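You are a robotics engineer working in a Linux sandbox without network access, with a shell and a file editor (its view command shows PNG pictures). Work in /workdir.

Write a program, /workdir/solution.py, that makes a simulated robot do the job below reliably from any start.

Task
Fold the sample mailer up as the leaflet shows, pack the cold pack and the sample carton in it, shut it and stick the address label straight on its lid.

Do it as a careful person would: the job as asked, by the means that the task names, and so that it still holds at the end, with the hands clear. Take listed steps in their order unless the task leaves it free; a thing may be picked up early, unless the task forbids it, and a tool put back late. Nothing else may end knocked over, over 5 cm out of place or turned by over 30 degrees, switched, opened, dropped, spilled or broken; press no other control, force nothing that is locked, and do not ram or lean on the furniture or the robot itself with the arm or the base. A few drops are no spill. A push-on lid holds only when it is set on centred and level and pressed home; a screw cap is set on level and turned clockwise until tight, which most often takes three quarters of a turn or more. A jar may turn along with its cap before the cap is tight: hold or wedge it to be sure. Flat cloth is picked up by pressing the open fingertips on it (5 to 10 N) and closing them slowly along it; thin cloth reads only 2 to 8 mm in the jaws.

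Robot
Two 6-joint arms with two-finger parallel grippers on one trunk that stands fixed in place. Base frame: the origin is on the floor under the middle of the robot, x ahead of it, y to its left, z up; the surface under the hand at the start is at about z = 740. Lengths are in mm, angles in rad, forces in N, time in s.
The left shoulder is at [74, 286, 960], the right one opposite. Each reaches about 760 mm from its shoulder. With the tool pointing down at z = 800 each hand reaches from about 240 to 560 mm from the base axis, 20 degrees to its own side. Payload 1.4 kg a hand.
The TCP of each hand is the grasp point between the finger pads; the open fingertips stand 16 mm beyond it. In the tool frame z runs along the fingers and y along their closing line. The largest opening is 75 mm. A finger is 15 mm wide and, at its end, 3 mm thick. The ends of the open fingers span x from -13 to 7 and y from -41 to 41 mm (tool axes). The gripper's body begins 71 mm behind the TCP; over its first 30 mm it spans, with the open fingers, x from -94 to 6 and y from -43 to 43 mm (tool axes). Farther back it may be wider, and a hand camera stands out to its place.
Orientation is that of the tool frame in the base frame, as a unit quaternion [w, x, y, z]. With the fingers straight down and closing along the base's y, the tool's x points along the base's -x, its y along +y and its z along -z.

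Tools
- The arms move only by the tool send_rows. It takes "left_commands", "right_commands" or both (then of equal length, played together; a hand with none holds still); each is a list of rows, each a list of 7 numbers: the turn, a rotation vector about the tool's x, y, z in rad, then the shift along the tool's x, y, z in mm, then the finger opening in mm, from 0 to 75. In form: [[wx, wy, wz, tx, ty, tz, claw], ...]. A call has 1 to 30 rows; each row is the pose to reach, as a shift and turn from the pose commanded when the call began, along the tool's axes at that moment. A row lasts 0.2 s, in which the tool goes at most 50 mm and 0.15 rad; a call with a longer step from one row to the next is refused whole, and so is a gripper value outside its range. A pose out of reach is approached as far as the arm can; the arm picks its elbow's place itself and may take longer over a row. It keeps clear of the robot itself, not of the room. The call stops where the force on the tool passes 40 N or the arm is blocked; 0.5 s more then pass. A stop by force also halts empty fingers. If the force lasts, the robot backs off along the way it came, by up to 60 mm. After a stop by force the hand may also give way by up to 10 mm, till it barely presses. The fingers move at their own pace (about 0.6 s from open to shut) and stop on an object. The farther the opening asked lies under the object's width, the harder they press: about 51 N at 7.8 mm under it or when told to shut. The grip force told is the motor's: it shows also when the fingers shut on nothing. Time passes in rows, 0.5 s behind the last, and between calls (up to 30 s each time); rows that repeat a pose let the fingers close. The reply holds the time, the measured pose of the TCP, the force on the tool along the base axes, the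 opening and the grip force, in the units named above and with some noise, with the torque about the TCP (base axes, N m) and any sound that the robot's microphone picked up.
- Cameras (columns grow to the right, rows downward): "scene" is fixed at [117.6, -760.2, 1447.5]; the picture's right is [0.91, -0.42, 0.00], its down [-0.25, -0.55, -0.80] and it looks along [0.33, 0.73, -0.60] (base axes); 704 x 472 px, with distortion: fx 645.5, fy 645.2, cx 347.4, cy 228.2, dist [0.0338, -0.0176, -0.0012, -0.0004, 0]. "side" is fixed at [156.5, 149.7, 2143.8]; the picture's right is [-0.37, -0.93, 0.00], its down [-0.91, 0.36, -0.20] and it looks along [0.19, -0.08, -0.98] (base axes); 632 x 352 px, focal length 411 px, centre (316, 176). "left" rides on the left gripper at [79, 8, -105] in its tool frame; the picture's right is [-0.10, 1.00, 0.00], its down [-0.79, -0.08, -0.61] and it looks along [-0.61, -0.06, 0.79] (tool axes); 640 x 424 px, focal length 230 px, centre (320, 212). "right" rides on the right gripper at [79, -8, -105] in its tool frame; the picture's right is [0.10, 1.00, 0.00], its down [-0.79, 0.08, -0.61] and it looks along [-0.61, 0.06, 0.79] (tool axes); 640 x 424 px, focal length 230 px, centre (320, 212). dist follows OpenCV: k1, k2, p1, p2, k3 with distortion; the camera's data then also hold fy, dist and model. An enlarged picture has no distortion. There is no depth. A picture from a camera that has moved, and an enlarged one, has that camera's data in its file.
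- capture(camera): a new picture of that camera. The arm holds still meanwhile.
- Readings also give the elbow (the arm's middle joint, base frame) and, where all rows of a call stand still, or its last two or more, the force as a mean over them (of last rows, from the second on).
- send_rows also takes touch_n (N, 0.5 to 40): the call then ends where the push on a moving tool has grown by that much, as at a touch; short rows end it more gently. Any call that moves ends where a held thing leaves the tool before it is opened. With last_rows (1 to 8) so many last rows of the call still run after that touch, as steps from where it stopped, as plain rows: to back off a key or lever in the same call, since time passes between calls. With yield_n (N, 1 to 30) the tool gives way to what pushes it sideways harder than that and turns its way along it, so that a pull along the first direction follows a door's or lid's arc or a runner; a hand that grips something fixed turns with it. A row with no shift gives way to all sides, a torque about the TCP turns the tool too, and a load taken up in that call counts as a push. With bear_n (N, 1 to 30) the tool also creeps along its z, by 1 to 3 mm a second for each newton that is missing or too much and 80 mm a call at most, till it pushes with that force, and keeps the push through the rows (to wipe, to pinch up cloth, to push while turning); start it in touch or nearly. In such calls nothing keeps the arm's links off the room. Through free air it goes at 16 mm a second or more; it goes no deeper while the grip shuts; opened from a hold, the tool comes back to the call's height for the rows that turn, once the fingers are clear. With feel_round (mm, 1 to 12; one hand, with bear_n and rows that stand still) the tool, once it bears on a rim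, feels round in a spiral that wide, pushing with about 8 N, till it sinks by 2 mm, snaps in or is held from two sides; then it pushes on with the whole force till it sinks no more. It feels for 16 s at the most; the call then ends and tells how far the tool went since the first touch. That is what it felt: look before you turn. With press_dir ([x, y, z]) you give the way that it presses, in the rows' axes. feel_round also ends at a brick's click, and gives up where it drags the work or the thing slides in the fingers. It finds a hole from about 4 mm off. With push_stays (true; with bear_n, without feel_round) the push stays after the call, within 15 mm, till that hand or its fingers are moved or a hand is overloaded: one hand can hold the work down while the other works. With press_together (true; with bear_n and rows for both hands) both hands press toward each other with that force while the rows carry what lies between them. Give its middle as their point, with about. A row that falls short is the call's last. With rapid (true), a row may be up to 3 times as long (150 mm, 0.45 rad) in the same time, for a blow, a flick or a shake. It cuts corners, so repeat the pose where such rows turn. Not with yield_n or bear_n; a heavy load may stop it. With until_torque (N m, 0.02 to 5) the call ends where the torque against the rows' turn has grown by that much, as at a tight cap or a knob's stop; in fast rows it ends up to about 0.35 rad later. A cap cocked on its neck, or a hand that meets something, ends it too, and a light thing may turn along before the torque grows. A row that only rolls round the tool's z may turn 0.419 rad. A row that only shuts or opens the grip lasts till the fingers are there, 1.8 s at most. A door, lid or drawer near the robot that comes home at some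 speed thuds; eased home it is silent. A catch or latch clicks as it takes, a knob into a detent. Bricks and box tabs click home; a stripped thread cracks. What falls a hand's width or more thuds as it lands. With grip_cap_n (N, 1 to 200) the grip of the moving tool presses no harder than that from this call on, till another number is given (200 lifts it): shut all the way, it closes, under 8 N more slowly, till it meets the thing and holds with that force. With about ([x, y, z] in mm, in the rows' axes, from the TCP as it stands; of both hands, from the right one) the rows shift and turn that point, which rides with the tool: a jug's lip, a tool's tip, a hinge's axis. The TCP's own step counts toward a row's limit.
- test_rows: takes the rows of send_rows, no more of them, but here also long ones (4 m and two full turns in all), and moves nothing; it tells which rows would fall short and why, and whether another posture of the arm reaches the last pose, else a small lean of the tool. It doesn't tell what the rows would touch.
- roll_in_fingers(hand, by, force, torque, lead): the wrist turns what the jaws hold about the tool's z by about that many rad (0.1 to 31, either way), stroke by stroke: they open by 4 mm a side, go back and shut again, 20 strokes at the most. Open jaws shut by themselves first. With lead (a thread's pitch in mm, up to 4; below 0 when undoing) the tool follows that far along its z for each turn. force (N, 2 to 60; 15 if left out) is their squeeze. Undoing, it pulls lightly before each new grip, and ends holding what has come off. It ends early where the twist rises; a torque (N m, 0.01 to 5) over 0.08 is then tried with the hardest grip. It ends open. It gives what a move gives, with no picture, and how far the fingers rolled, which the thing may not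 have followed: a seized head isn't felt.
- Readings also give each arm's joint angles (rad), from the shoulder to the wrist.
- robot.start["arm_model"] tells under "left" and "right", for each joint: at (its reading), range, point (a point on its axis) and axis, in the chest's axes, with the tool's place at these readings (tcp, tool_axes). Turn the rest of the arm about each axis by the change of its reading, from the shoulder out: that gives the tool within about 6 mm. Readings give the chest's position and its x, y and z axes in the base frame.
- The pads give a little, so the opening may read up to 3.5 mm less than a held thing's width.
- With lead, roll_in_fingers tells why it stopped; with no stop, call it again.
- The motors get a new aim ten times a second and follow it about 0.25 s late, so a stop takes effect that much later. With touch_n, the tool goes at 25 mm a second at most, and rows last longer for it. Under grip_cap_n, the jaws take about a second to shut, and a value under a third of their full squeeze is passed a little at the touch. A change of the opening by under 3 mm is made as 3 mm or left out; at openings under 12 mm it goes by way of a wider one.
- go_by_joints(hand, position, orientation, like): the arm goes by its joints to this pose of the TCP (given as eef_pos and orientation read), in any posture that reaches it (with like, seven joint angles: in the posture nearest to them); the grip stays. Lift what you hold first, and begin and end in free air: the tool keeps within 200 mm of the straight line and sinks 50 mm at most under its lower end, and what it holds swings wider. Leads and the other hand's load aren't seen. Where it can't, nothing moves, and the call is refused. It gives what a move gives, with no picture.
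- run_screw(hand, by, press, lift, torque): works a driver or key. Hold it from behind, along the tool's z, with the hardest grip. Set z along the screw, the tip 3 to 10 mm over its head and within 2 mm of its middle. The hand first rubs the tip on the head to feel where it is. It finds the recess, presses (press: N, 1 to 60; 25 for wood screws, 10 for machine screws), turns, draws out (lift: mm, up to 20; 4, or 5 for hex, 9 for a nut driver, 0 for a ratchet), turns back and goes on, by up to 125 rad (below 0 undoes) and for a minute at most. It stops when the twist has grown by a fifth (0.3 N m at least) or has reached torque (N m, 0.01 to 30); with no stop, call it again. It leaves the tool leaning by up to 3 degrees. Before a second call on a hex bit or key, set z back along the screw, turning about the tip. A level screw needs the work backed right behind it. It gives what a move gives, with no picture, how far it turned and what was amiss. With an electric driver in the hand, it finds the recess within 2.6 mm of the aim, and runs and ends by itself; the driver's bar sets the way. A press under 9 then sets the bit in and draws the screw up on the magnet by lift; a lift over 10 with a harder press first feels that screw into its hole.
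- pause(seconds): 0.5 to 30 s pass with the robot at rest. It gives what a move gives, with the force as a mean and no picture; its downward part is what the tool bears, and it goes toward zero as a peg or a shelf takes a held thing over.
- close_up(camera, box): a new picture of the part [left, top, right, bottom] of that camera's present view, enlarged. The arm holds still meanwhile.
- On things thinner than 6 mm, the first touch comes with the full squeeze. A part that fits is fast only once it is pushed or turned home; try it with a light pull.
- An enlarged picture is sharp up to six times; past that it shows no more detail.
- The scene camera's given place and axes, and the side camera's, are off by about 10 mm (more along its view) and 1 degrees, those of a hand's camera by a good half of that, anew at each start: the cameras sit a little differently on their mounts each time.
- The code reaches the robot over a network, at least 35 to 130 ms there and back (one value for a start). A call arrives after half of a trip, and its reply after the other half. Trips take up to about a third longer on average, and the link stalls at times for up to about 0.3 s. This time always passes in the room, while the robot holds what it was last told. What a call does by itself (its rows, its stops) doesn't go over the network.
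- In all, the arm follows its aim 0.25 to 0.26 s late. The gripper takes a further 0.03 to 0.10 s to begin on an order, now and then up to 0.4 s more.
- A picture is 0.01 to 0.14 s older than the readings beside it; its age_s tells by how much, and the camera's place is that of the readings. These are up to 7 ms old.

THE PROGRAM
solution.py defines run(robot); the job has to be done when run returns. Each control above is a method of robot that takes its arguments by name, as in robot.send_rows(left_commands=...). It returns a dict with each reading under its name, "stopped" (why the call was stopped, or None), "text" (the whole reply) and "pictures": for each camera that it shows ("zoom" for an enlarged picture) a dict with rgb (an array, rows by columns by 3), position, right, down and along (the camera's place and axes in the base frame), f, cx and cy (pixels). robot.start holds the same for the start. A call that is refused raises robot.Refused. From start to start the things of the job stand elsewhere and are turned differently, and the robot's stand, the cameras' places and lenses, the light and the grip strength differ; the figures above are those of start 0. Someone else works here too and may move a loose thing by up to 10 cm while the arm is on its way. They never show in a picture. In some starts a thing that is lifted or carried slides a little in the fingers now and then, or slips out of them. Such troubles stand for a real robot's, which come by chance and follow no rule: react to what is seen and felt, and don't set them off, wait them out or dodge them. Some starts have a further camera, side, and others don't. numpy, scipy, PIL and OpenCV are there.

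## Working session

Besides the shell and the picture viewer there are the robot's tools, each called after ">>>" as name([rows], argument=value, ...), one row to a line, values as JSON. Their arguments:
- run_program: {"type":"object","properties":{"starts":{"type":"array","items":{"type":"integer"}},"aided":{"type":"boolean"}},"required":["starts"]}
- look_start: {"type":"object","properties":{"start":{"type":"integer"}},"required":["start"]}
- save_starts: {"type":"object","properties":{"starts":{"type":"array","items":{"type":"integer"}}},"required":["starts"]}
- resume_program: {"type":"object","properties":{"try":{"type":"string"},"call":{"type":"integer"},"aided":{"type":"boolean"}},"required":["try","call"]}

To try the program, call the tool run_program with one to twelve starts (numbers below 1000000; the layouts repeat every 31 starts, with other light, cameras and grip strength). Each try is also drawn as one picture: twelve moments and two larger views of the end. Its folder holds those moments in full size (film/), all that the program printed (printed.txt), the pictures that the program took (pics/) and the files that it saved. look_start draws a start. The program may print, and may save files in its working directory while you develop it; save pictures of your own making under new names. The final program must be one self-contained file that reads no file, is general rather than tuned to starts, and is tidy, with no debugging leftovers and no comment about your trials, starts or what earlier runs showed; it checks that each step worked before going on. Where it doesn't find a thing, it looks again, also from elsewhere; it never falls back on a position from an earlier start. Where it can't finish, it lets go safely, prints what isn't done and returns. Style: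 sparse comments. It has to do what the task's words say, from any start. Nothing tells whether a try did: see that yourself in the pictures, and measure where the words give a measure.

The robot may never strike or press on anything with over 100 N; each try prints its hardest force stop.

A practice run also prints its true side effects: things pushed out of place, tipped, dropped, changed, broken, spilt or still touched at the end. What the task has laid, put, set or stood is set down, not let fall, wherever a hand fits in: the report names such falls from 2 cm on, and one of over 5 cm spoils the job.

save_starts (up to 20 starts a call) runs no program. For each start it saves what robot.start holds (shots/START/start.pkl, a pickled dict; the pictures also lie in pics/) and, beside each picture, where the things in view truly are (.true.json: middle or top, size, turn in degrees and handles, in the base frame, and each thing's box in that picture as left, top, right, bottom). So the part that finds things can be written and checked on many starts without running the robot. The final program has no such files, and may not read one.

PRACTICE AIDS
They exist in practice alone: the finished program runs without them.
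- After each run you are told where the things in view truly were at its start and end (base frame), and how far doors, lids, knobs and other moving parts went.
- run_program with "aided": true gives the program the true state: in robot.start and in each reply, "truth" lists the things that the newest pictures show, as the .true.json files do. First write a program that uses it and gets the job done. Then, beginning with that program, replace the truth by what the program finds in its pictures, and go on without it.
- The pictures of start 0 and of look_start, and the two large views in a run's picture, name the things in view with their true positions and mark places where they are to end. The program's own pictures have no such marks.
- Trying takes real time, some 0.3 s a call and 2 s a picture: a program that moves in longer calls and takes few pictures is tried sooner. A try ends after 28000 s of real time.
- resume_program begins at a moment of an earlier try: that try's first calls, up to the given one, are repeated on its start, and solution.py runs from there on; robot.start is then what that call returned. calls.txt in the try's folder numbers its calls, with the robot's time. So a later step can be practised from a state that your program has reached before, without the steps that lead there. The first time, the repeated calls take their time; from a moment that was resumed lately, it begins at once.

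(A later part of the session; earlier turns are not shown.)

View /workdir/runs/003_start0/film.png

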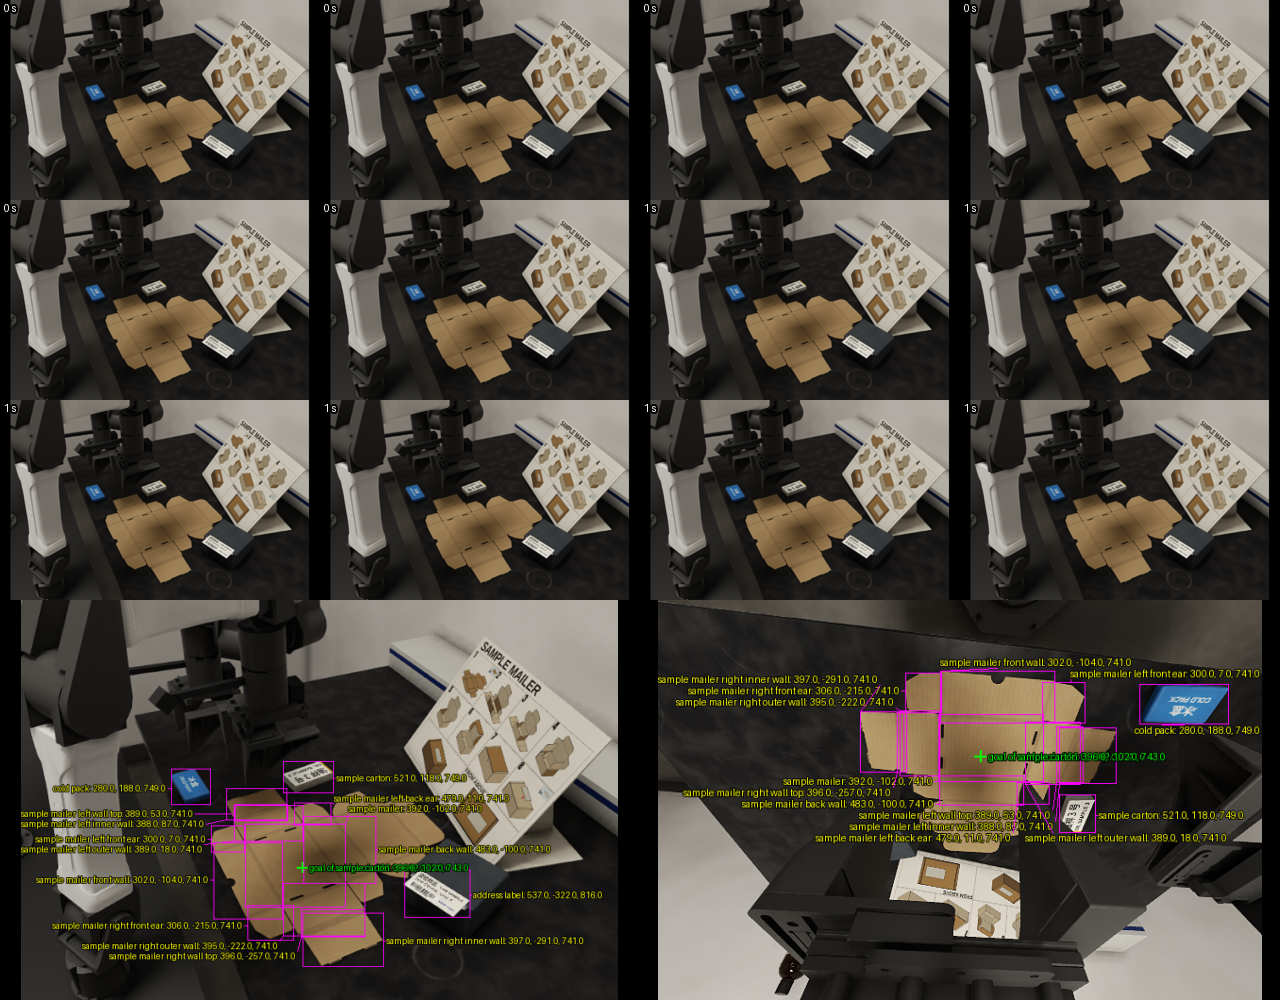

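View /workdir/runs/003_start0/pics/001_zoom.png

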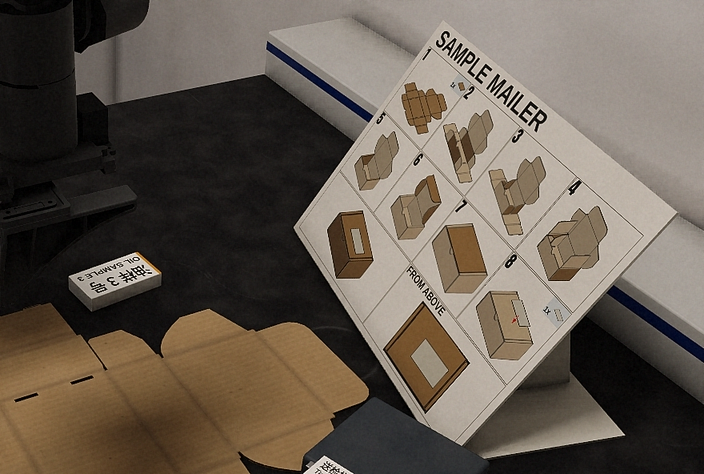

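View /workdir/runs/003_start0/pics/002_zoom.png

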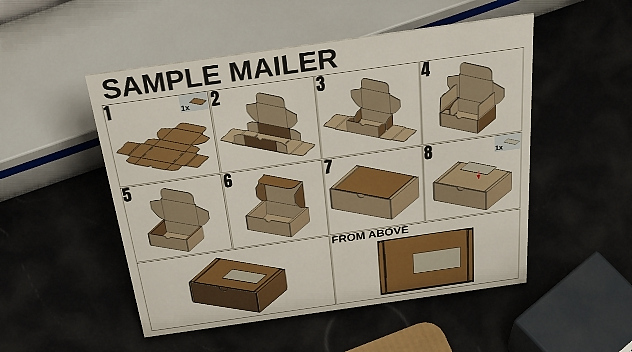

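View /workdir/runs/003_start0/pics/007_zoom.png

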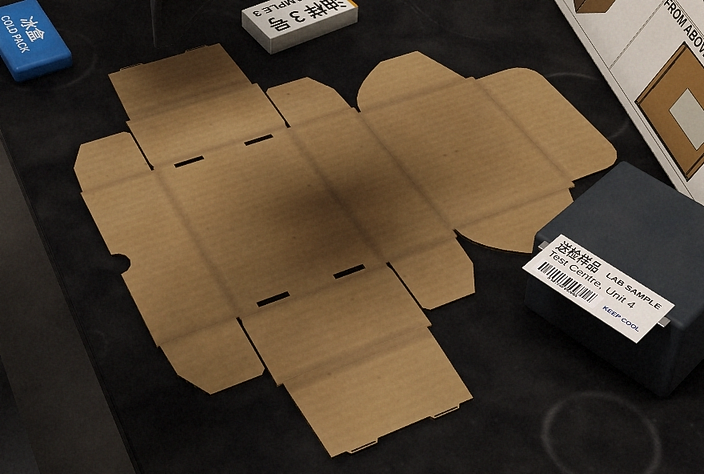

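View /workdir/runs/003_start0/pics/008_zoom.png

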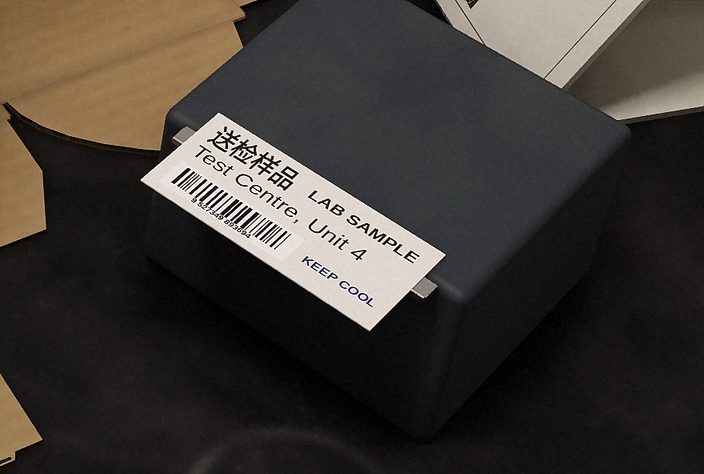

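View /workdir/runs/003_start0/pics/003_zoom.png

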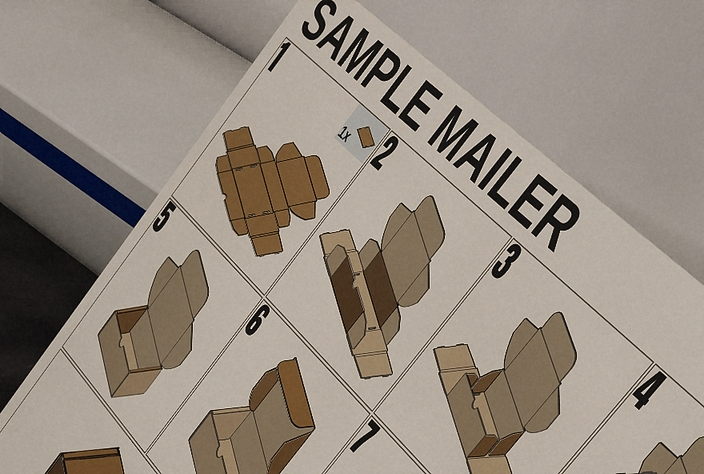

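View /workdir/runs/003_start0/pics/004_zoom.png

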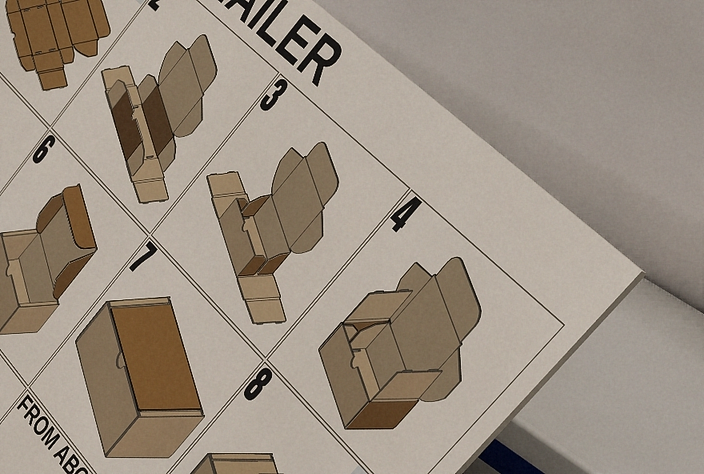

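View /workdir/runs/003_start0/pics/006_zoom.png

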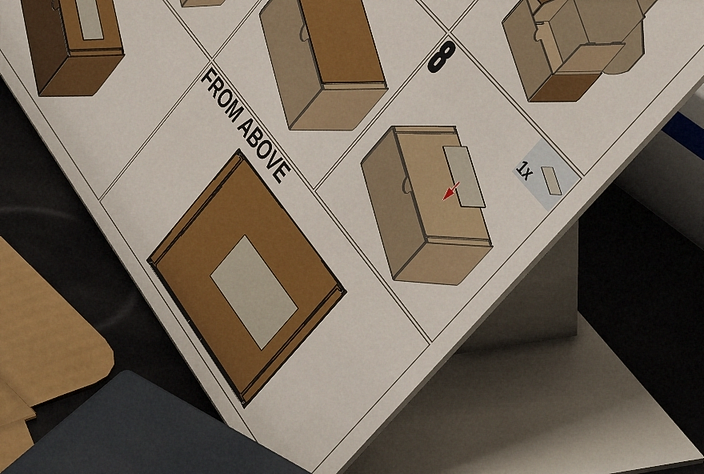

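```bash
cd /workdir; mkdir -p tmp; python3 - <<'E'
import pickle,numpy as np,cv2
ims=[];ims2=[]
for s in range(31):
    st=pickle.load(open(f'shots/{s}/start.pkl','rb'))
    p=st['pictures']
    print(s,[ (k,p[k]['rgb'].shape[:2],np.round(p[k]['position']).tolist(),p[k]['f']) for k in ('scene','side') if k in p], st['chest position'], st['left_eef_pos'],st['right_eef_pos'])
    im=cv2.resize(p['scene']['rgb'],(470,315),interpolation=cv2.INTER_AREA)[:,:,::-1].copy()
    cv2.putText(im,str(s),(5,25),0,0.9,(0,255,255),2)
    ims.append(im)
ims.append(ims[0]*0)
for k in range(2):
    cv2.imwrite(f'tmp/sc{k}.png',np.vstack([np.hstack(ims[16*k+4*i:16*k+4*i+4]) for i in range(4)]))
E
```

```text
0 [('scene', (472, 704), [118.0, -760.0, 1448.0], 645.5), ('side', (352, 632), [156.0, 150.0, 2144.0], 411.4)] [-0.2, -0.1, 960.2] [265.8, 61.6, 953.6] [293.7, -156.2, 1017.6]
1 [('scene', (472, 704), [407.0, -489.0, 1686.0], 474.1), ('side', (352, 632), [289.0, 123.0, 1852.0], 331.1)] [0.1, 0.0, 960.1] [224.0, 503.3, 1010.1] [266.7, -61.4, 952.7]
2 [('scene', (472, 704), [270.0, -1041.0, 1592.0], 645.5), ('side', (352, 632), [307.0, -134.0, 1838.0], 277.0)] [0.1, 0.0, 960.1] [317.7, 232.4, 953.1] [263.9, -57.7, 954.2]
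3 [('scene', (472, 704), [390.0, 792.0, 1385.0], 548.9), ('side', (352, 632), [382.0, 134.0, 1824.0], 271.5)] [0.1, 0.2, 960.0] [305.8, 128.4, 953.9] [311.0, -119.3, 997.2]
4 [('scene', (472, 704), [325.0, -609.0, 1615.0], 494.1), ('side', (352, 632), [230.0, 105.0, 1859.0], 406.6)] [-0.0, -0.0, 959.9] [294.4, 556.4, 953.8] [267.3, -56.8, 952.9]
5 [('scene', (472, 704), [710.0, -475.0, 1454.0], 516.9), ('side', (352, 632), [330.0, 266.0, 1800.0], 368.2)] [0.0, -0.2, 960.0] [248.3, 598.7, 954.8] [269.6, -37.1, 953.8]
6 [('scene', (472, 704), [36.0, 682.0, 1851.0], 615.3), ('side', (352, 632), [257.0, -62.0, 1750.0], 378.5)] [0.1, -0.1, 959.9] [293.2, 165.4, 1004.1] [324.6, -83.7, 953.4]
7 [('scene', (472, 704), [360.0, 918.0, 1420.0], 613.8), ('side', (352, 632), [160.0, -120.0, 1779.0], 399.4)] [0.2, 0.2, 959.9] [305.6, 310.7, 998.8] [269.1, -0.2, 955.1]
8 [('scene', (472, 704), [106.0, 693.0, 1503.0], 623.6), ('side', (352, 632), [685.0, -125.0, 1804.0], 375.3)] [-0.2, -0.0, 960.0] [286.4, 174.1, 1000.7] [269.4, -53.3, 952.9]
9 [('scene', (472, 704), [120.0, 904.0, 1386.0], 618.3), ('side', (352, 632), [651.0, 142.0, 1783.0], 386.5)] [-0.0, -0.0, 959.9] [286.8, 313.7, 977.0] [270.8, -21.3, 955.8]
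10 [('scene', (472, 704), [317.0, -626.0, 1614.0], 438.7), ('side', (352, 632), [701.0, -120.0, 1803.0], 347.3)] [0.1, 0.2, 959.9] [319.7, 234.1, 997.2] [262.1, -66.1, 983.4]
11 [('scene', (472, 704), [261.0, 918.0, 1377.0], 448.4), ('side', (352, 632), [284.0, 269.0, 1797.0], 277.8)] [0.1, 0.1, 960.0] [269.1, 288.4, 952.3] [269.4, 0.8, 954.7]
12 [('scene', (472, 704), [138.0, -958.0, 2105.0], 645.5), ('side', (352, 632), [344.0, -43.0, 1789.0], 331.4)] [-0.1, 0.1, 960.1] [326.7, 223.6, 1008.1] [270.6, -30.7, 954.3]
13 [('scene', (472, 704), [-21.0, 1040.0, 1592.0], 645.5), ('side', (352, 632), [396.0, 71.0, 1787.0], 311.3)] [-0.2, 0.2, 960.0] [371.1, 285.5, 953.0] [269.8, -35.2, 955.9]
14 [('scene', (472, 704), [16.0, 869.0, 1859.0], 599.6), ('side', (352, 632), [256.0, 139.0, 1851.0], 292.7)] [-0.0, -0.0, 959.9] [340.9, 197.7, 953.6] [311.7, -110.4, 953.8]
15 [('scene', (472, 704), [-265.0, 1419.0, 1900.0], 645.5), ('side', (352, 632), [678.0, 95.0, 1839.0], 432.5)] [0.0, 0.0, 959.9] [277.1, 281.2, 988.6] [269.9, 23.0, 955.5]
16 [('scene', (472, 704), [969.0, 574.0, 1493.0], 497.1), ('side', (352, 632), [262.0, -62.0, 1827.0], 375.0)] [-0.1, -0.2, 960.0] [315.5, 304.3, 953.2] [271.7, -24.3, 953.8]
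17 [('scene', (472, 704), [-253.0, 607.0, 1845.0], 645.5), ('side', (352, 632), [162.0, -130.0, 1842.0], 411.3)] [0.1, 0.0, 960.1] [265.6, 464.3, 1006.2] [325.3, -521.2, 955.7]
18 [('scene', (472, 704), [125.0, 794.0, 1368.0], 645.5), ('side', (352, 632), [237.0, 67.0, 1751.0], 337.0)] [-0.1, 0.1, 960.1] [358.7, 298.6, 953.3] [268.6, -6.3, 954.7]
19 [('scene', (472, 704), [541.0, 674.0, 1562.0], 491.6), ('side', (352, 632), [213.0, 6.0, 1839.0], 394.2)] [-0.0, 0.0, 960.1] [296.9, 153.7, 1014.5] [255.3, -96.0, 1015.4]
20 [('scene', (472, 704), [55.0, 824.0, 1407.0], 601.2), ('side', (352, 632), [203.0, -223.0, 1834.0], 351.0)] [0.0, 0.0, 960.0] [324.6, 227.4, 953.3] [297.4, -397.7, 952.2]
21 [('scene', (472, 704), [303.0, 712.0, 1619.0], 476.6), ('side', (352, 632), [209.0, 125.0, 1799.0], 461.6)] [0.1, -0.0, 960.2] [192.0, 519.2, 1025.1] [269.5, -34.0, 980.5]
22 [('scene', (472, 704), [801.0, -423.0, 1589.0], 542.9), ('side', (352, 632), [64.0, 155.0, 1794.0], 443.4)] [-0.0, 0.0, 960.1] [261.1, 583.0, 954.9] [269.1, -36.2, 954.0]
23 [('scene', (472, 704), [545.0, -686.0, 1588.0], 586.7), ('side', (352, 632), [219.0, 42.0, 1846.0], 435.2)] [-0.0, -0.1, 960.1] [305.3, 251.5, 998.9] [360.1, -468.7, 953.0]
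24 [('scene', (472, 704), [400.0, -612.0, 1550.0], 475.4), ('side', (352, 632), [246.0, 230.0, 1832.0], 301.9)] [0.1, -0.1, 959.9] [305.2, 293.9, 953.4] [299.9, -390.6, 951.5]
25 [('scene', (472, 704), [174.0, -969.0, 1699.0], 645.5), ('side', (352, 632), [225.0, 70.0, 1864.0], 338.5)] [-0.1, 0.0, 959.9] [214.4, 513.5, 973.8] [269.7, -28.1, 954.3]
26 [('scene', (472, 704), [388.0, -793.0, 1390.0], 495.1), ('side', (352, 632), [308.0, -302.0, 1795.0], 274.8)] [0.0, -0.2, 959.9] [285.5, 172.3, 1013.8] [320.6, -84.1, 954.1]
27 [('scene', (472, 704), [22.0, -474.0, 1663.0], 645.5), ('side', (352, 632), [32.0, -19.0, 2186.0], 483.6)] [0.1, -0.2, 960.1] [318.7, 235.0, 953.1] [369.1, -452.6, 951.8]
28 [('scene', (472, 704), [92.0, -698.0, 1392.0], 580.7), ('side', (352, 632), [218.0, 33.0, 1871.0], 483.6)] [0.2, 0.2, 960.1] [330.1, 219.5, 996.8] [267.1, -52.5, 953.5]
29 [('scene', (472, 704), [406.0, -650.0, 1468.0], 537.7), ('side', (352, 632), [6.0, -119.0, 2064.0], 483.6)] [-0.0, -0.1, 960.0] [349.6, 183.7, 953.3] [259.1, -85.2, 1011.9]
30 [('scene', (472, 704), [717.0, -500.0, 1538.0], 480.4), ('side', (352, 632), [166.0, 207.0, 1816.0], 383.9)] [-0.1, -0.2, 960.0] [357.8, 265.7, 953.2] [268.9, -19.2, 954.2]
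```

View /workdir/tmp/sc0.png

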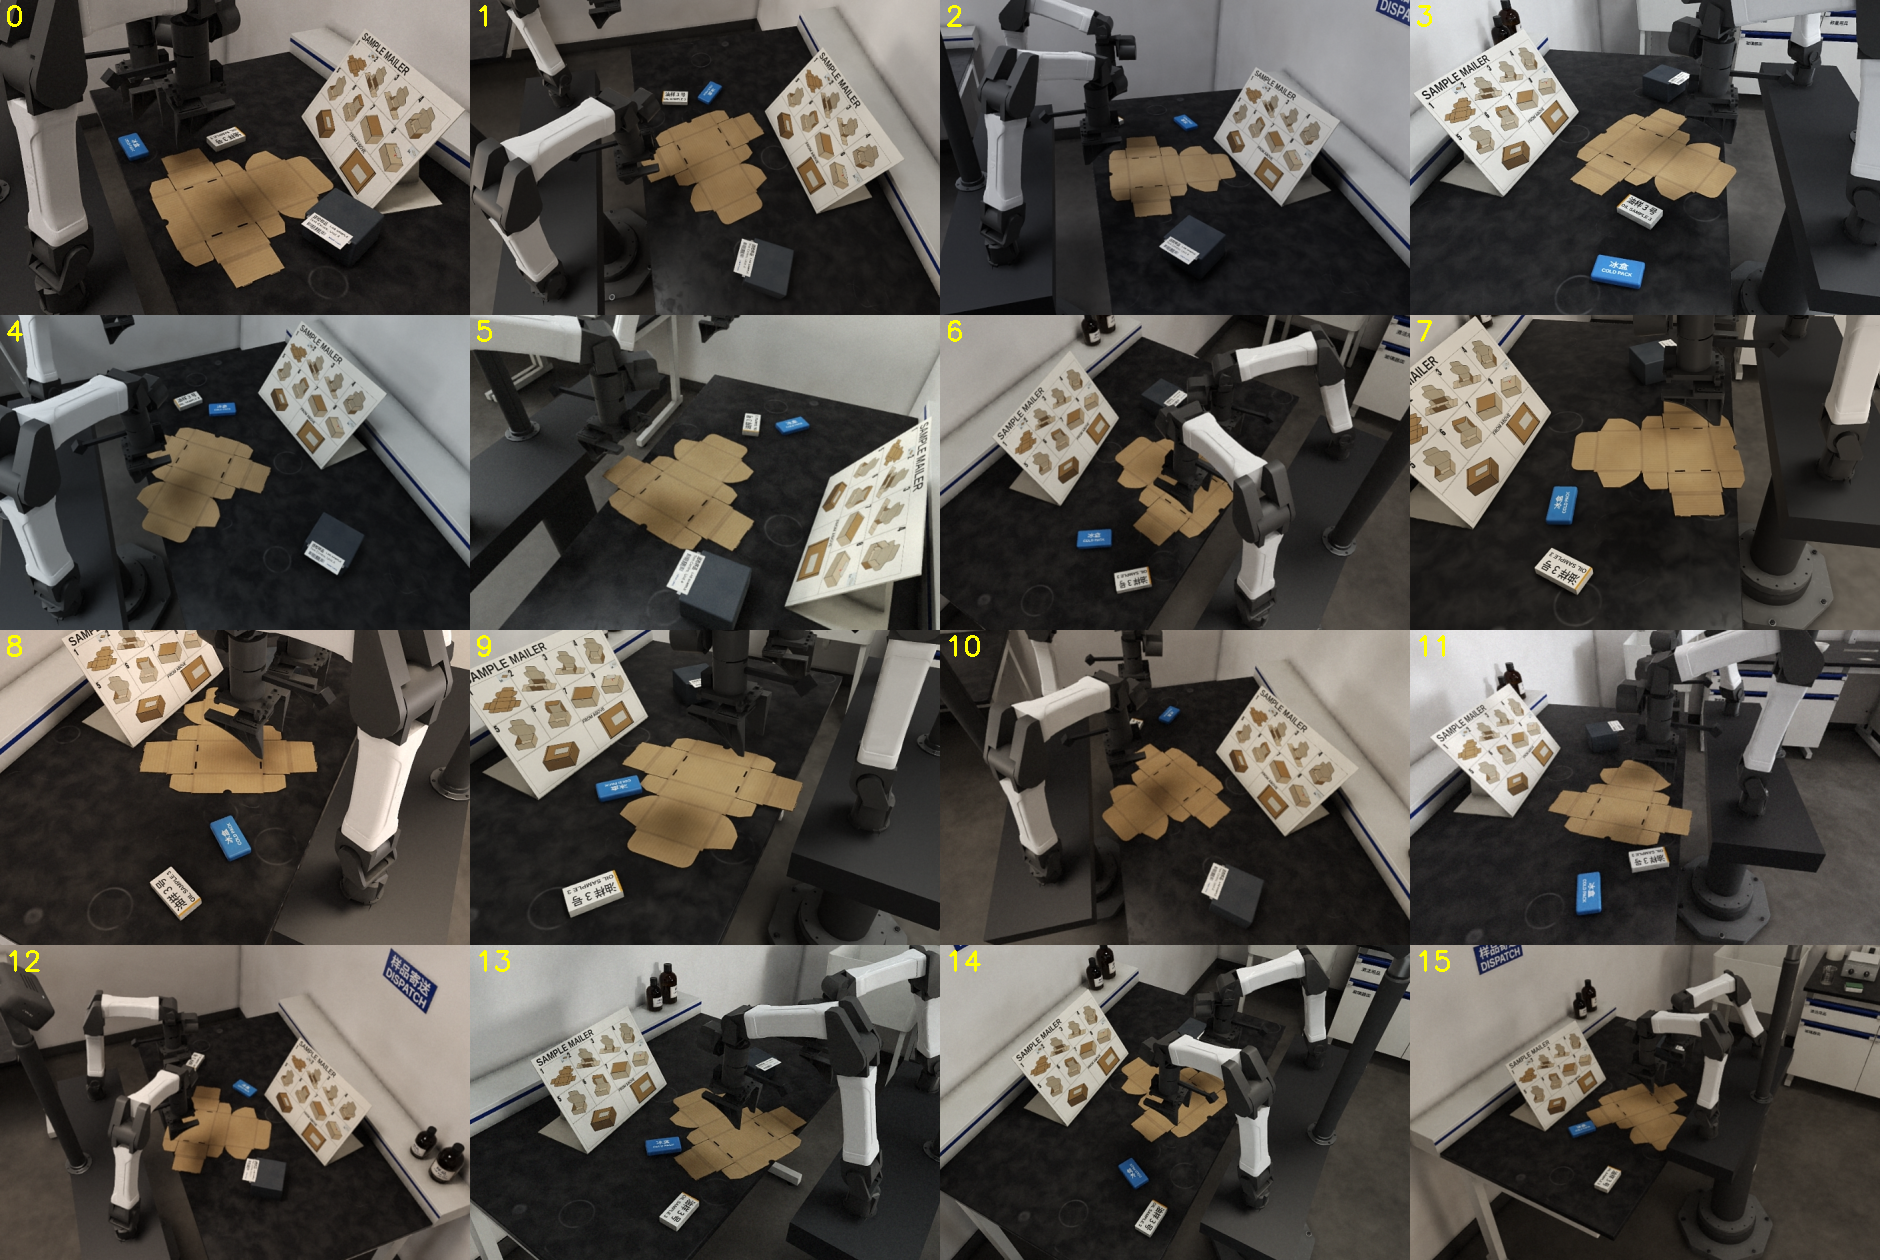

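View /workdir/tmp/sc1.png

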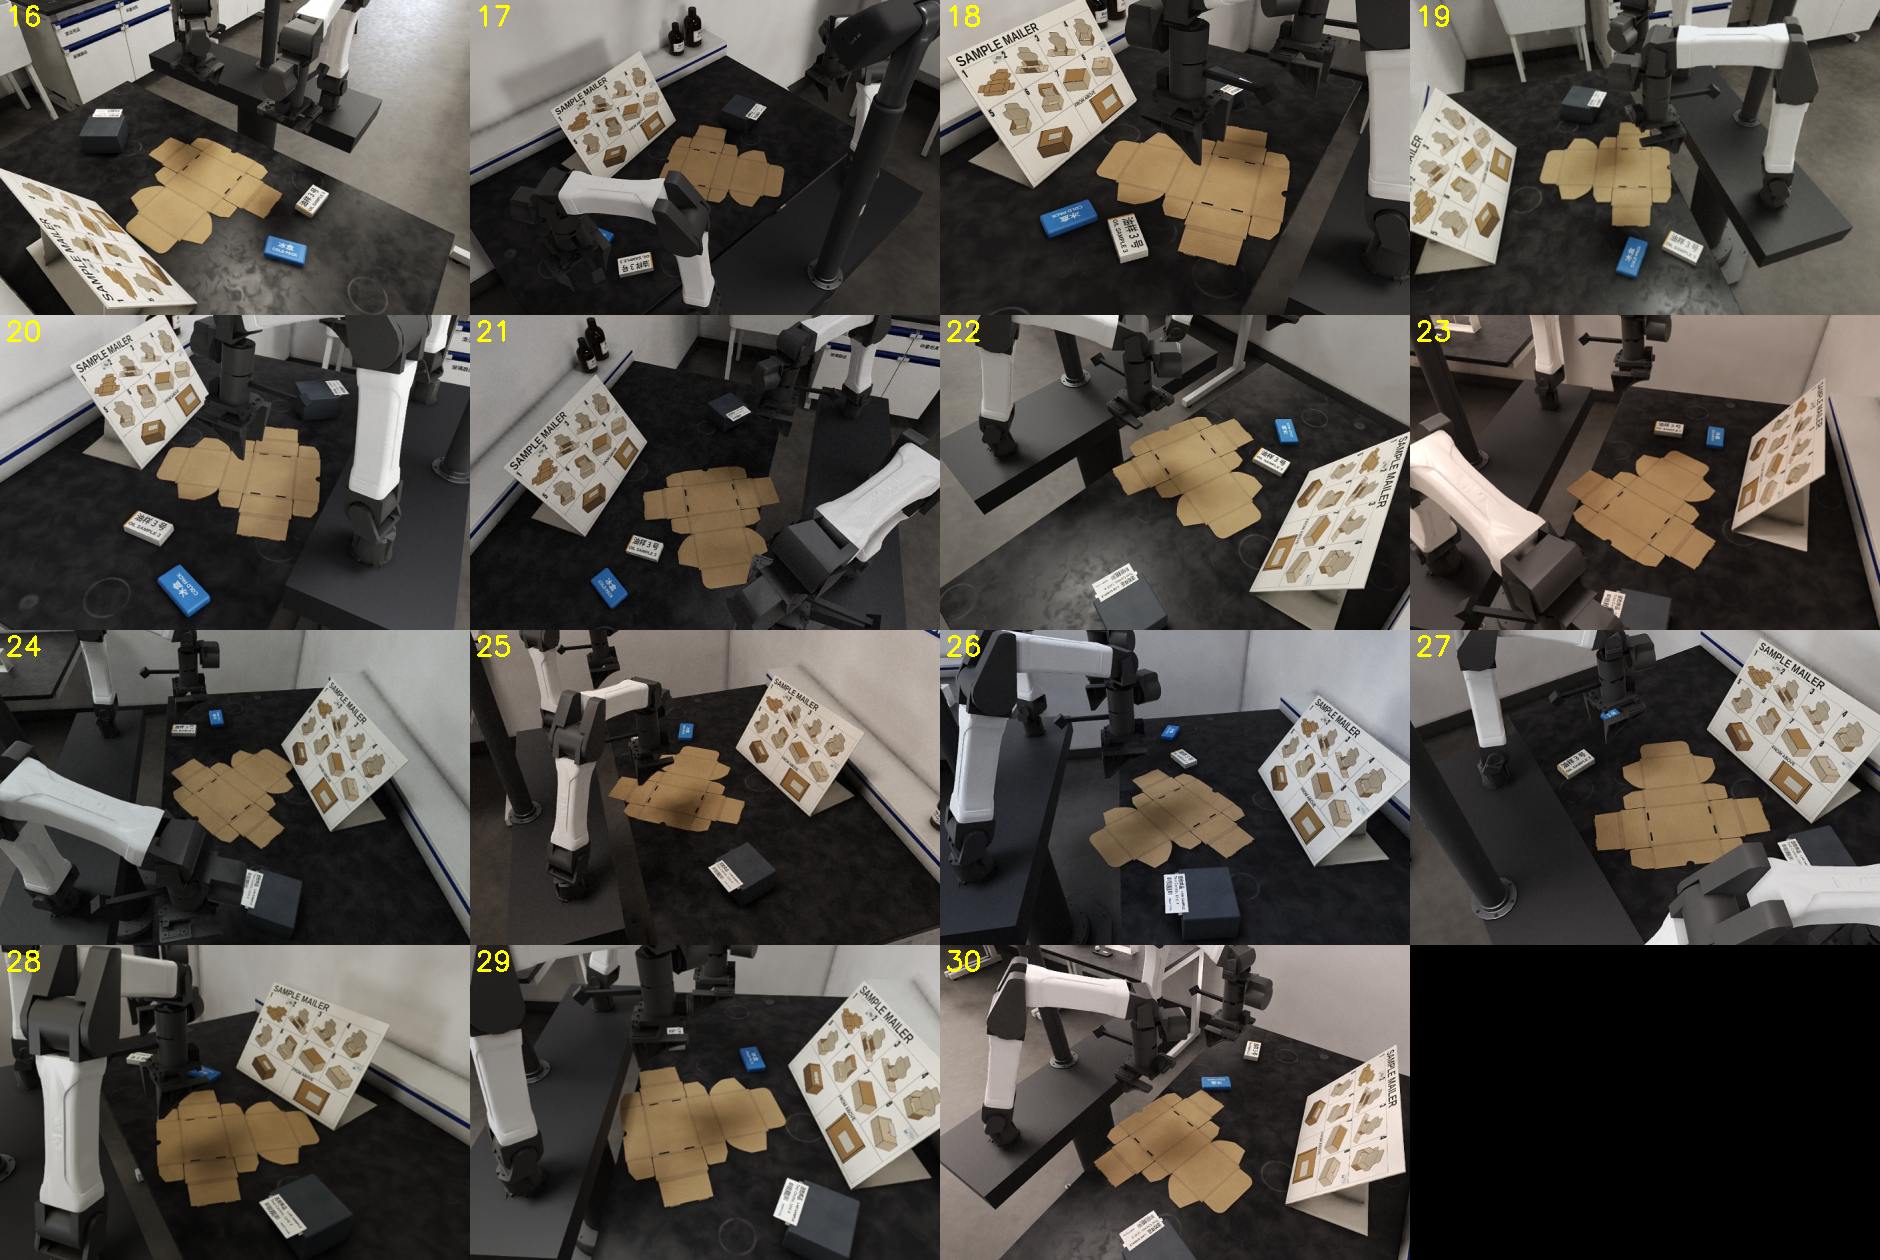

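```bash
cd /workdir; python3 - <<'E'
import json,glob,numpy as np
from collections import defaultdict
D=defaultdict(list)
for s in range(31):
    seen={}
    for f in glob.glob(f'shots/{s}/pics/*.true.json'):
        for t in json.load(open(f))['things']:
            seen[t['name']]=t
    m=seen['sample mailer']; c=np.array(m['centre']); a=np.radians(m['yaw'])
    R=np.array([[np.cos(a),-np.sin(a),0],[np.sin(a),np.cos(a),0],[0,0,1]])
    for n,t in seen.items():
        if n.startswith('sample mailer '):
            for k in ('centre','pivot','top','handles'):
                if k in t: D[n[14:],k].append(R.T@(np.array(t[k]).reshape(-1)[:3]-c))
for k in sorted(D): print(k,len(D[k]),np.round(np.mean(D[k],0),1)[:2], np.round(np.std(D[k],0),1)[:2])
print(sorted(seen))
E
cat > solution.py <<'E'
import numpy as np, pickle
def run(robot):
    print(robot.start.keys())
    print(robot.start.get("truth")[:2])
    r=robot.go_by_joints(hand="left",position=[300,480,1050],orientation=[0,0,1,0])
    print(r["text"]); print(r.keys())
    r=robot.go_by_joints(hand="right",position=[300,-480,1050],orientation=[0,0,1,0])
    r=robot.capture(camera="side")
    print(r.keys())
    p=r["pictures"]["side"]
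    def pr(X):
        d=np.array(X)-p["position"]; return np.array([d@p["right"],d@p["down"]])/(d@p["along"])*p["f"]+[p["cx"],p["cy"]]
    c=pr([450+60,110,741])
    r=robot.close_up(camera="side",box=[int(c[0]-140),int(c[1]-78),int(c[0]+140),int(c[1]+78)])
    print(r["text"])
    c=pr([780,110,850])
    r=robot.close_up(camera="side",box=[int(c[0]-100),int(c[1]-56),int(c[0]+100),int(c[1]+56)])
    r=robot.send_rows(left_commands=[[0,0,0,0,0,0,0]]*4)
    print(r["text"], r["pictures"].keys())
    r=robot.capture(camera="left")
    r=robot.go_by_joints(hand="right",position=[420,60,900],orientation=[0,0,1,0])
    r=robot.capture(camera="right")
    r=robot.capture(camera="scene")
    p=r["pictures"]["scene"]
    c=pr([420,60,980])
    r=robot.close_up(camera="scene",box=[int(c[0]-130),int(c[1]-87),int(c[0]+130),int(c[1]+87)])
    print(robot.test_rows(right_commands=[[0,0,0,-400,0,0,75]])["text"])
E
```

```text
('back wall', 'centre') 26 [-0.3 90.8] [0.7 0.4]
('back wall', 'pivot') 26 [-0.1 59. ] [0.5 0.4]
('front wall', 'centre') 23 [  0.2 -90.2] [0.5 0.4]
('front wall', 'pivot') 23 [  0.1 -59. ] [0.5 0.4]
('inside', 'top') 31 [0.1 4. ] [0.4 0.4]
('left back ear', 'centre') 21 [-111.5   89. ] [0.7 0.7]
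('left back ear', 'handles') 21 [-132.1   85. ] [0.6 0.8]
('left back ear', 'pivot') 21 [-85.1  91.2] [0.7 0.6]
('left front ear', 'centre') 24 [-111.   -89.3] [0.6 0.7]
('left front ear', 'handles') 24 [-131.7  -85.4] [0.6 0.7]
('left front ear', 'pivot') 24 [-84.7 -91.3] [0.6 0.6]
('left inner wall', 'centre') 23 [-1.891e+02 -1.000e-01] [0.4 1.1]
('left inner wall', 'handles') 23 [-2.124e+02 -2.000e-01] [0.4 1.3]
('left inner wall', 'pivot') 23 [-1.58e+02 -1.00e-01] [0.4 1. ]
('left lid wing', 'centre') 16 [-100.8  179.9] [1.  0.6]
('left lid wing', 'handles') 16 [-123.4  192. ] [1.3 0.7]
('left lid wing', 'pivot') 16 [-77.4 177.6] [1.1 0.6]
('left outer wall', 'centre') 27 [-120.    -0.2] [0.4 0.8]
('left outer wall', 'pivot') 27 [-88.2  -0.1] [0.4 0.8]
('left wall top', 'centre') 23 [-1.548e+02 -1.000e-01] [0.3 1. ]
('left wall top', 'pivot') 23 [-151.3   -0. ] [0.4 1. ]
('lid', 'centre') 17 [ -0.6 179.4] [1.  0.4]
('lid', 'pivot') 17 [ -0.4 122.1] [0.7 0.3]
('right back ear', 'centre') 21 [111.   89.4] [0.6 0.7]
('right back ear', 'handles') 21 [131.8  85.6] [0.6 0.8]
('right back ear', 'pivot') 21 [84.8 91.5] [0.6 0.6]
('right front ear', 'centre') 21 [111.4 -88.9] [0.6 0.7]
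('right front ear', 'handles') 21 [132.1 -85.1] [0.5 0.9]
('right front ear', 'pivot') 21 [ 85.2 -91.2] [0.6 0.6]
('right inner wall', 'centre') 20 [189.1   0.5] [0.3 1.2]
('right inner wall', 'handles') 20 [212.5   0.3] [0.4 1.3]
('right inner wall', 'pivot') 20 [158.2   0.2] [0.4 1. ]
('right lid wing', 'centre') 12 [ 99.4 180.6] [0.7 0.6]
('right lid wing', 'handles') 12 [122.  192.8] [1.  0.7]
('right lid wing', 'pivot') 12 [ 75.9 178.1] [0.8 0.4]
('right outer wall', 'centre') 23 [120.1   0.3] [0.4 0.8]
('right outer wall', 'pivot') 23 [88.3  0.2] [0.3 0.7]
('right wall top', 'centre') 21 [155.    0.2] [0.4 1. ]
('right wall top', 'pivot') 21 [151.4   0.3] [0.4 1. ]
('tuck flap', 'centre') 12 [ -1.1 264.6] [1.4 0.5]
('tuck flap', 'handles') 12 [ -1.1 284.8] [1.4 0.4]
('tuck flap', 'pivot') 12 [ -0.8 236.6] [1.2 0.4]
['address label', 'cold pack', 'sample carton', 'sample mailer', 'sample mailer back wall', 'sample mailer front wall', 'sample mailer inside', 'sample mailer left front ear', 'sample mailer left inner wall', 'sample mailer left outer wall', 'sample mailer left wall top', 'sample mailer right back ear', 'sample mailer right front ear', 'sample mailer right inner wall', 'sample mailer right outer wall', 'sample mailer right wall top']
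```

>>> run_program(starts=[16])

```text
start 16: the program crashed; ended at 0 s after 0 calls; force stops 0; side effects: none; picture: runs/004_start16/film.png
truly, at the start (base frame, mm): sample mailer middle [441.0, 112.0, 741.0], turned -89.0 degrees; cold pack middle [543.0, 429.0, 749.0], turned 109.0 degrees; sample mailer inside top [445.0, 112.0, 743.0], turned -89.0 degrees; sample carton middle [361.0, 412.0, 749.0], turned 177.0 degrees; address label middle [485.0, -301.0, 816.0], turned -54.0 degrees; sample mailer right front ear middle [355.0, -1.0, 741.0], turned to -0.0 degrees (shut 90.0, open 0.0); sample mailer left front ear middle [349.0, 221.0, 741.0], turned to -0.0 degrees (shut 90.0, open 0.0); sample mailer left inner wall middle [437.0, 301.0, 741.0], turned to 0.0 degrees (shut 90.0, open 0.0); sample mailer left wall top middle [437.0, 267.0, 741.0], turned to 0.0 degrees (shut 90.0, open 0.0); sample mailer left outer wall middle [438.0, 232.0, 741.0], turned to -0.0 degrees (shut 90.0, open 0.0); sample mailer front wall middle [351.0, 110.0, 741.0], turned to 0.0 degrees (shut 90.0, open 0.0); sample mailer right wall top middle [445.0, -43.0, 741.0], turned to 0.0 degrees (shut 90.0, open 0.0); sample mailer right outer wall middle [444.0, -8.0, 741.0], turned to -0.0 degrees (shut 90.0, open 0.0); sample mailer right inner wall middle [446.0, -77.0, 741.0], turned to 0.0 degrees (shut 90.0, open 0.0); sample mailer left back ear middle [528.0, 225.0, 741.0], turned to 0.0 degrees (shut 90.0, open 0.0); sample mailer right back ear middle [533.0, 3.0, 741.0], turned to 0.0 degrees (shut 90.0, open 0.0)
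truly, at the end (base frame, mm): sample mailer middle [441.0, 112.0, 741.0], turned -89.0 degrees; cold pack middle [543.0, 429.0, 749.0], turned 109.0 degrees; sample mailer inside top [445.0, 112.0, 743.0], turned -89.0 degrees; sample carton middle [361.0, 412.0, 749.0], turned 177.0 degrees; address label middle [485.0, -301.0, 816.0], turned -54.0 degrees; sample mailer right front ear middle [355.0, -1.0, 741.0], turned to -0.0 degrees (shut 90.0, open 0.0); sample mailer left front ear middle [349.0, 221.0, 741.0], turned to -0.0 degrees (shut 90.0, open 0.0); sample mailer left inner wall middle [437.0, 301.0, 741.0], turned to 0.0 degrees (shut 90.0, open 0.0); sample mailer left wall top middle [437.0, 267.0, 741.0], turned to 0.0 degrees (shut 90.0, open 0.0); sample mailer left outer wall middle [438.0, 232.0, 741.0], turned to -0.0 degrees (shut 90.0, open 0.0); sample mailer front wall middle [351.0, 110.0, 741.0], turned to 0.0 degrees (shut 90.0, open 0.0); sample mailer right wall top middle [445.0, -43.0, 741.0], turned to 0.0 degrees (shut 90.0, open 0.0); sample mailer right outer wall middle [444.0, -8.0, 741.0], turned to -0.0 degrees (shut 90.0, open 0.0); sample mailer right inner wall middle [446.0, -77.0, 741.0], turned to 0.0 degrees (shut 90.0, open 0.0); sample mailer left back ear middle [528.0, 225.0, 741.0], turned to 0.0 degrees (shut 90.0, open 0.0); sample mailer right back ear middle [533.0, 3.0, 741.0], turned to 0.0 degrees (shut 90.0, open 0.0)
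truly, parts that move: sample mailer right front ear turns from 90 (shut) to 0 (open) degrees: -0 at the start, -0 to -0 on the way, -0 at the end; sample mailer left front ear turns from 90 (shut) to 0 (open) degrees: -0 at the start, -0 to -0 on the way, -0 at the end; sample mailer left inner wall turns from 90 (shut) to 0 (open) degrees: 0 at the start, 0 to 0 on the way, 0 at the end; sample mailer left wall top turns from 90 (shut) to 0 (open) degrees: 0 at the start, 0 to 0 on the way, 0 at the end; sample mailer left outer wall turns from 90 (shut) to 0 (open) degrees: -0 at the start, -0 to -0 on the way, -0 at the end; sample mailer front wall turns from 90 (shut) to 0 (open) degrees: 0 at the start, 0 to 0 on the way, 0 at the end; sample mailer right wall top turns from 90 (shut) to 0 (open) degrees: 0 at the start, 0 to 0 on the way, 0 at the end; sample mailer right outer wall turns from 90 (shut) to 0 (open) degrees: -0 at the start, -0 to -0 on the way, -0 at the end
dict_keys(['stopped', 'text', 't', 'left_eef_pos', 'left_orientation', 'left_wrist_force', 'left_torque', 'left_finger_gap', 'left_gripper_force', 'left_joint angles', 'left_elbow', 'right_eef_pos', 'right_orientation', 'right_wrist_force', 'right_torque', 'right_finger_gap', 'right_gripper_force', 'right_joint angles', 'right_elbow', 'chest position', 'chest axes', 'pictures', 'arm_model'])
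Traceback (most recent call last):
  File "solution.py", line 4, in run
    print(robot.start.get("truth")[:2])
          ~~~~~~~~~~~~~~~~~~~~~~~~^^^^
TypeError: 'NoneType' object is not subscriptable
```

>>> run_program(starts=[16], aided=true)

```text
start 16: the program crashed; ended at 0 s after 1 calls; force stops 0; side effects: none; picture: runs/005_start16/film.png
truly, at the start (base frame, mm): sample mailer middle [441.0, 112.0, 741.0], turned -89.0 degrees; cold pack middle [543.0, 429.0, 749.0], turned 109.0 degrees; sample mailer inside top [445.0, 112.0, 743.0], turned -89.0 degrees; sample carton middle [361.0, 412.0, 749.0], turned 177.0 degrees; address label middle [485.0, -301.0, 816.0], turned -54.0 degrees; sample mailer right front ear middle [355.0, -1.0, 741.0], turned to -0.0 degrees (shut 90.0, open 0.0); sample mailer left front ear middle [349.0, 221.0, 741.0], turned to -0.0 degrees (shut 90.0, open 0.0); sample mailer left inner wall middle [437.0, 301.0, 741.0], turned to 0.0 degrees (shut 90.0, open 0.0); sample mailer left wall top middle [437.0, 267.0, 741.0], turned to 0.0 degrees (shut 90.0, open 0.0); sample mailer left outer wall middle [438.0, 232.0, 741.0], turned to -0.0 degrees (shut 90.0, open 0.0); sample mailer front wall middle [351.0, 110.0, 741.0], turned to 0.0 degrees (shut 90.0, open 0.0); sample mailer right wall top middle [445.0, -43.0, 741.0], turned to 0.0 degrees (shut 90.0, open 0.0); sample mailer right outer wall middle [444.0, -8.0, 741.0], turned to -0.0 degrees (shut 90.0, open 0.0); sample mailer right inner wall middle [446.0, -77.0, 741.0], turned to 0.0 degrees (shut 90.0, open 0.0); sample mailer left back ear middle [528.0, 225.0, 741.0], turned to 0.0 degrees (shut 90.0, open 0.0); sample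 mailer right back ear middle [533.0, 3.0, 741.0], turned to 0.0 degrees (shut 90.0, open 0.0)
truly, at the end (base frame, mm): sample mailer middle [441.0, 112.0, 741.0], turned -89.0 degrees; cold pack middle [543.0, 429.0, 749.0], turned 109.0 degrees; sample mailer inside top [445.0, 112.0, 743.0], turned -89.0 degrees; sample carton middle [361.0, 412.0, 749.0], turned 177.0 degrees; address label middle [485.0, -301.0, 816.0], turned -54.0 degrees; sample mailer right front ear middle [355.0, -1.0, 741.0], turned to -0.0 degrees (shut 90.0, open 0.0); sample mailer left front ear middle [349.0, 221.0, 741.0], turned to -0.0 degrees (shut 90.0, open 0.0); sample mailer left inner wall middle [437.0, 301.0, 741.0], turned to 0.0 degrees (shut 90.0, open 0.0); sample mailer left wall top middle [437.0, 267.0, 741.0], turned to 0.0 degrees (shut 90.0, open 0.0); sample mailer left outer wall middle [438.0, 232.0, 741.0], turned to -0.0 degrees (shut 90.0, open 0.0); sample mailer front wall middle [351.0, 110.0, 741.0], turned to 0.0 degrees (shut 90.0, open 0.0); sample mailer right wall top middle [445.0, -43.0, 741.0], turned to 0.0 degrees (shut 90.0, open 0.0); sample mailer right outer wall middle [444.0, -8.0, 741.0], turned to -0.0 degrees (shut 90.0, open 0.0); sample mailer right inner wall middle [446.0, -77.0, 741.0], turned to 0.0 degrees (shut 90.0, open 0.0); sample mailer left back ear middle [528.0, 225.0, 741.0], turned to 0.0 degrees (shut 90.0, open 0.0); sample mailer right back ear middle [533.0, 3.0, 741.0], turned to 0.0 degrees (shut 90.0, open 0.0)
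truly, parts that move: sample mailer right front ear turns from 90 (shut) to 0 (open) degrees: -0 at the start, -0 to -0 on the way, -0 at the end; sample mailer left front ear turns from 90 (shut) to 0 (open) degrees: -0 at the start, -0 to -0 on the way, -0 at the end; sample mailer left inner wall turns from 90 (shut) to 0 (open) degrees: 0 at the start, 0 to 0 on the way, 0 at the end; sample mailer left wall top turns from 90 (shut) to 0 (open) degrees: 0 at the start, 0 to 0 on the way, 0 at the end; sample mailer left outer wall turns from 90 (shut) to 0 (open) degrees: -0 at the start, -0 to -0 on the way, -0 at the end; sample mailer front wall turns from 90 (shut) to 0 (open) degrees: 0 at the start, 0 to 0 on the way, 0 at the end; sample mailer right wall top turns from 90 (shut) to 0 (open) degrees: 0 at the start, 0 to 0 on the way, 0 at the end; sample mailer right outer wall turns from 90 (shut) to 0 (open) degrees: -0 at the start, -0 to -0 on the way, -0 at the end
dict_keys(['stopped', 'text', 't', 'left_eef_pos', 'left_orientation', 'left_wrist_force', 'left_torque', 'left_finger_gap', 'left_gripper_force', 'left_joint angles', 'left_elbow', 'right_eef_pos', 'right_orientation', 'right_wrist_force', 'right_torque', 'right_finger_gap', 'right_gripper_force', 'right_joint angles', 'right_elbow', 'chest position', 'chest axes', 'truth', 'pictures', 'arm_model'])
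[{'name': 'sample mailer', 'centre': [441.0, 112.0, 741.0], 'size': [176.0, 118.0, 3.0], 'yaw': -89.0, 'tilt': 0, 'foot_top_z': [740.0, 743.0]}, {'name': 'cold pack', 'centre': [543.0, 429.0, 749.0], 'size': [100.0, 54.0, 18.0], 'yaw': 109.0, 'tilt': 0, 'foot_top_z': [740.0, 758.0]}]
Traceback (most recent call last):
  File "solution.py", line 5, in run
    r=robot.go_by_joints(hand="left",position=[300,480,1050],orientation=[0,0,1,0])
Refused: it found no way there; nothing moved
```

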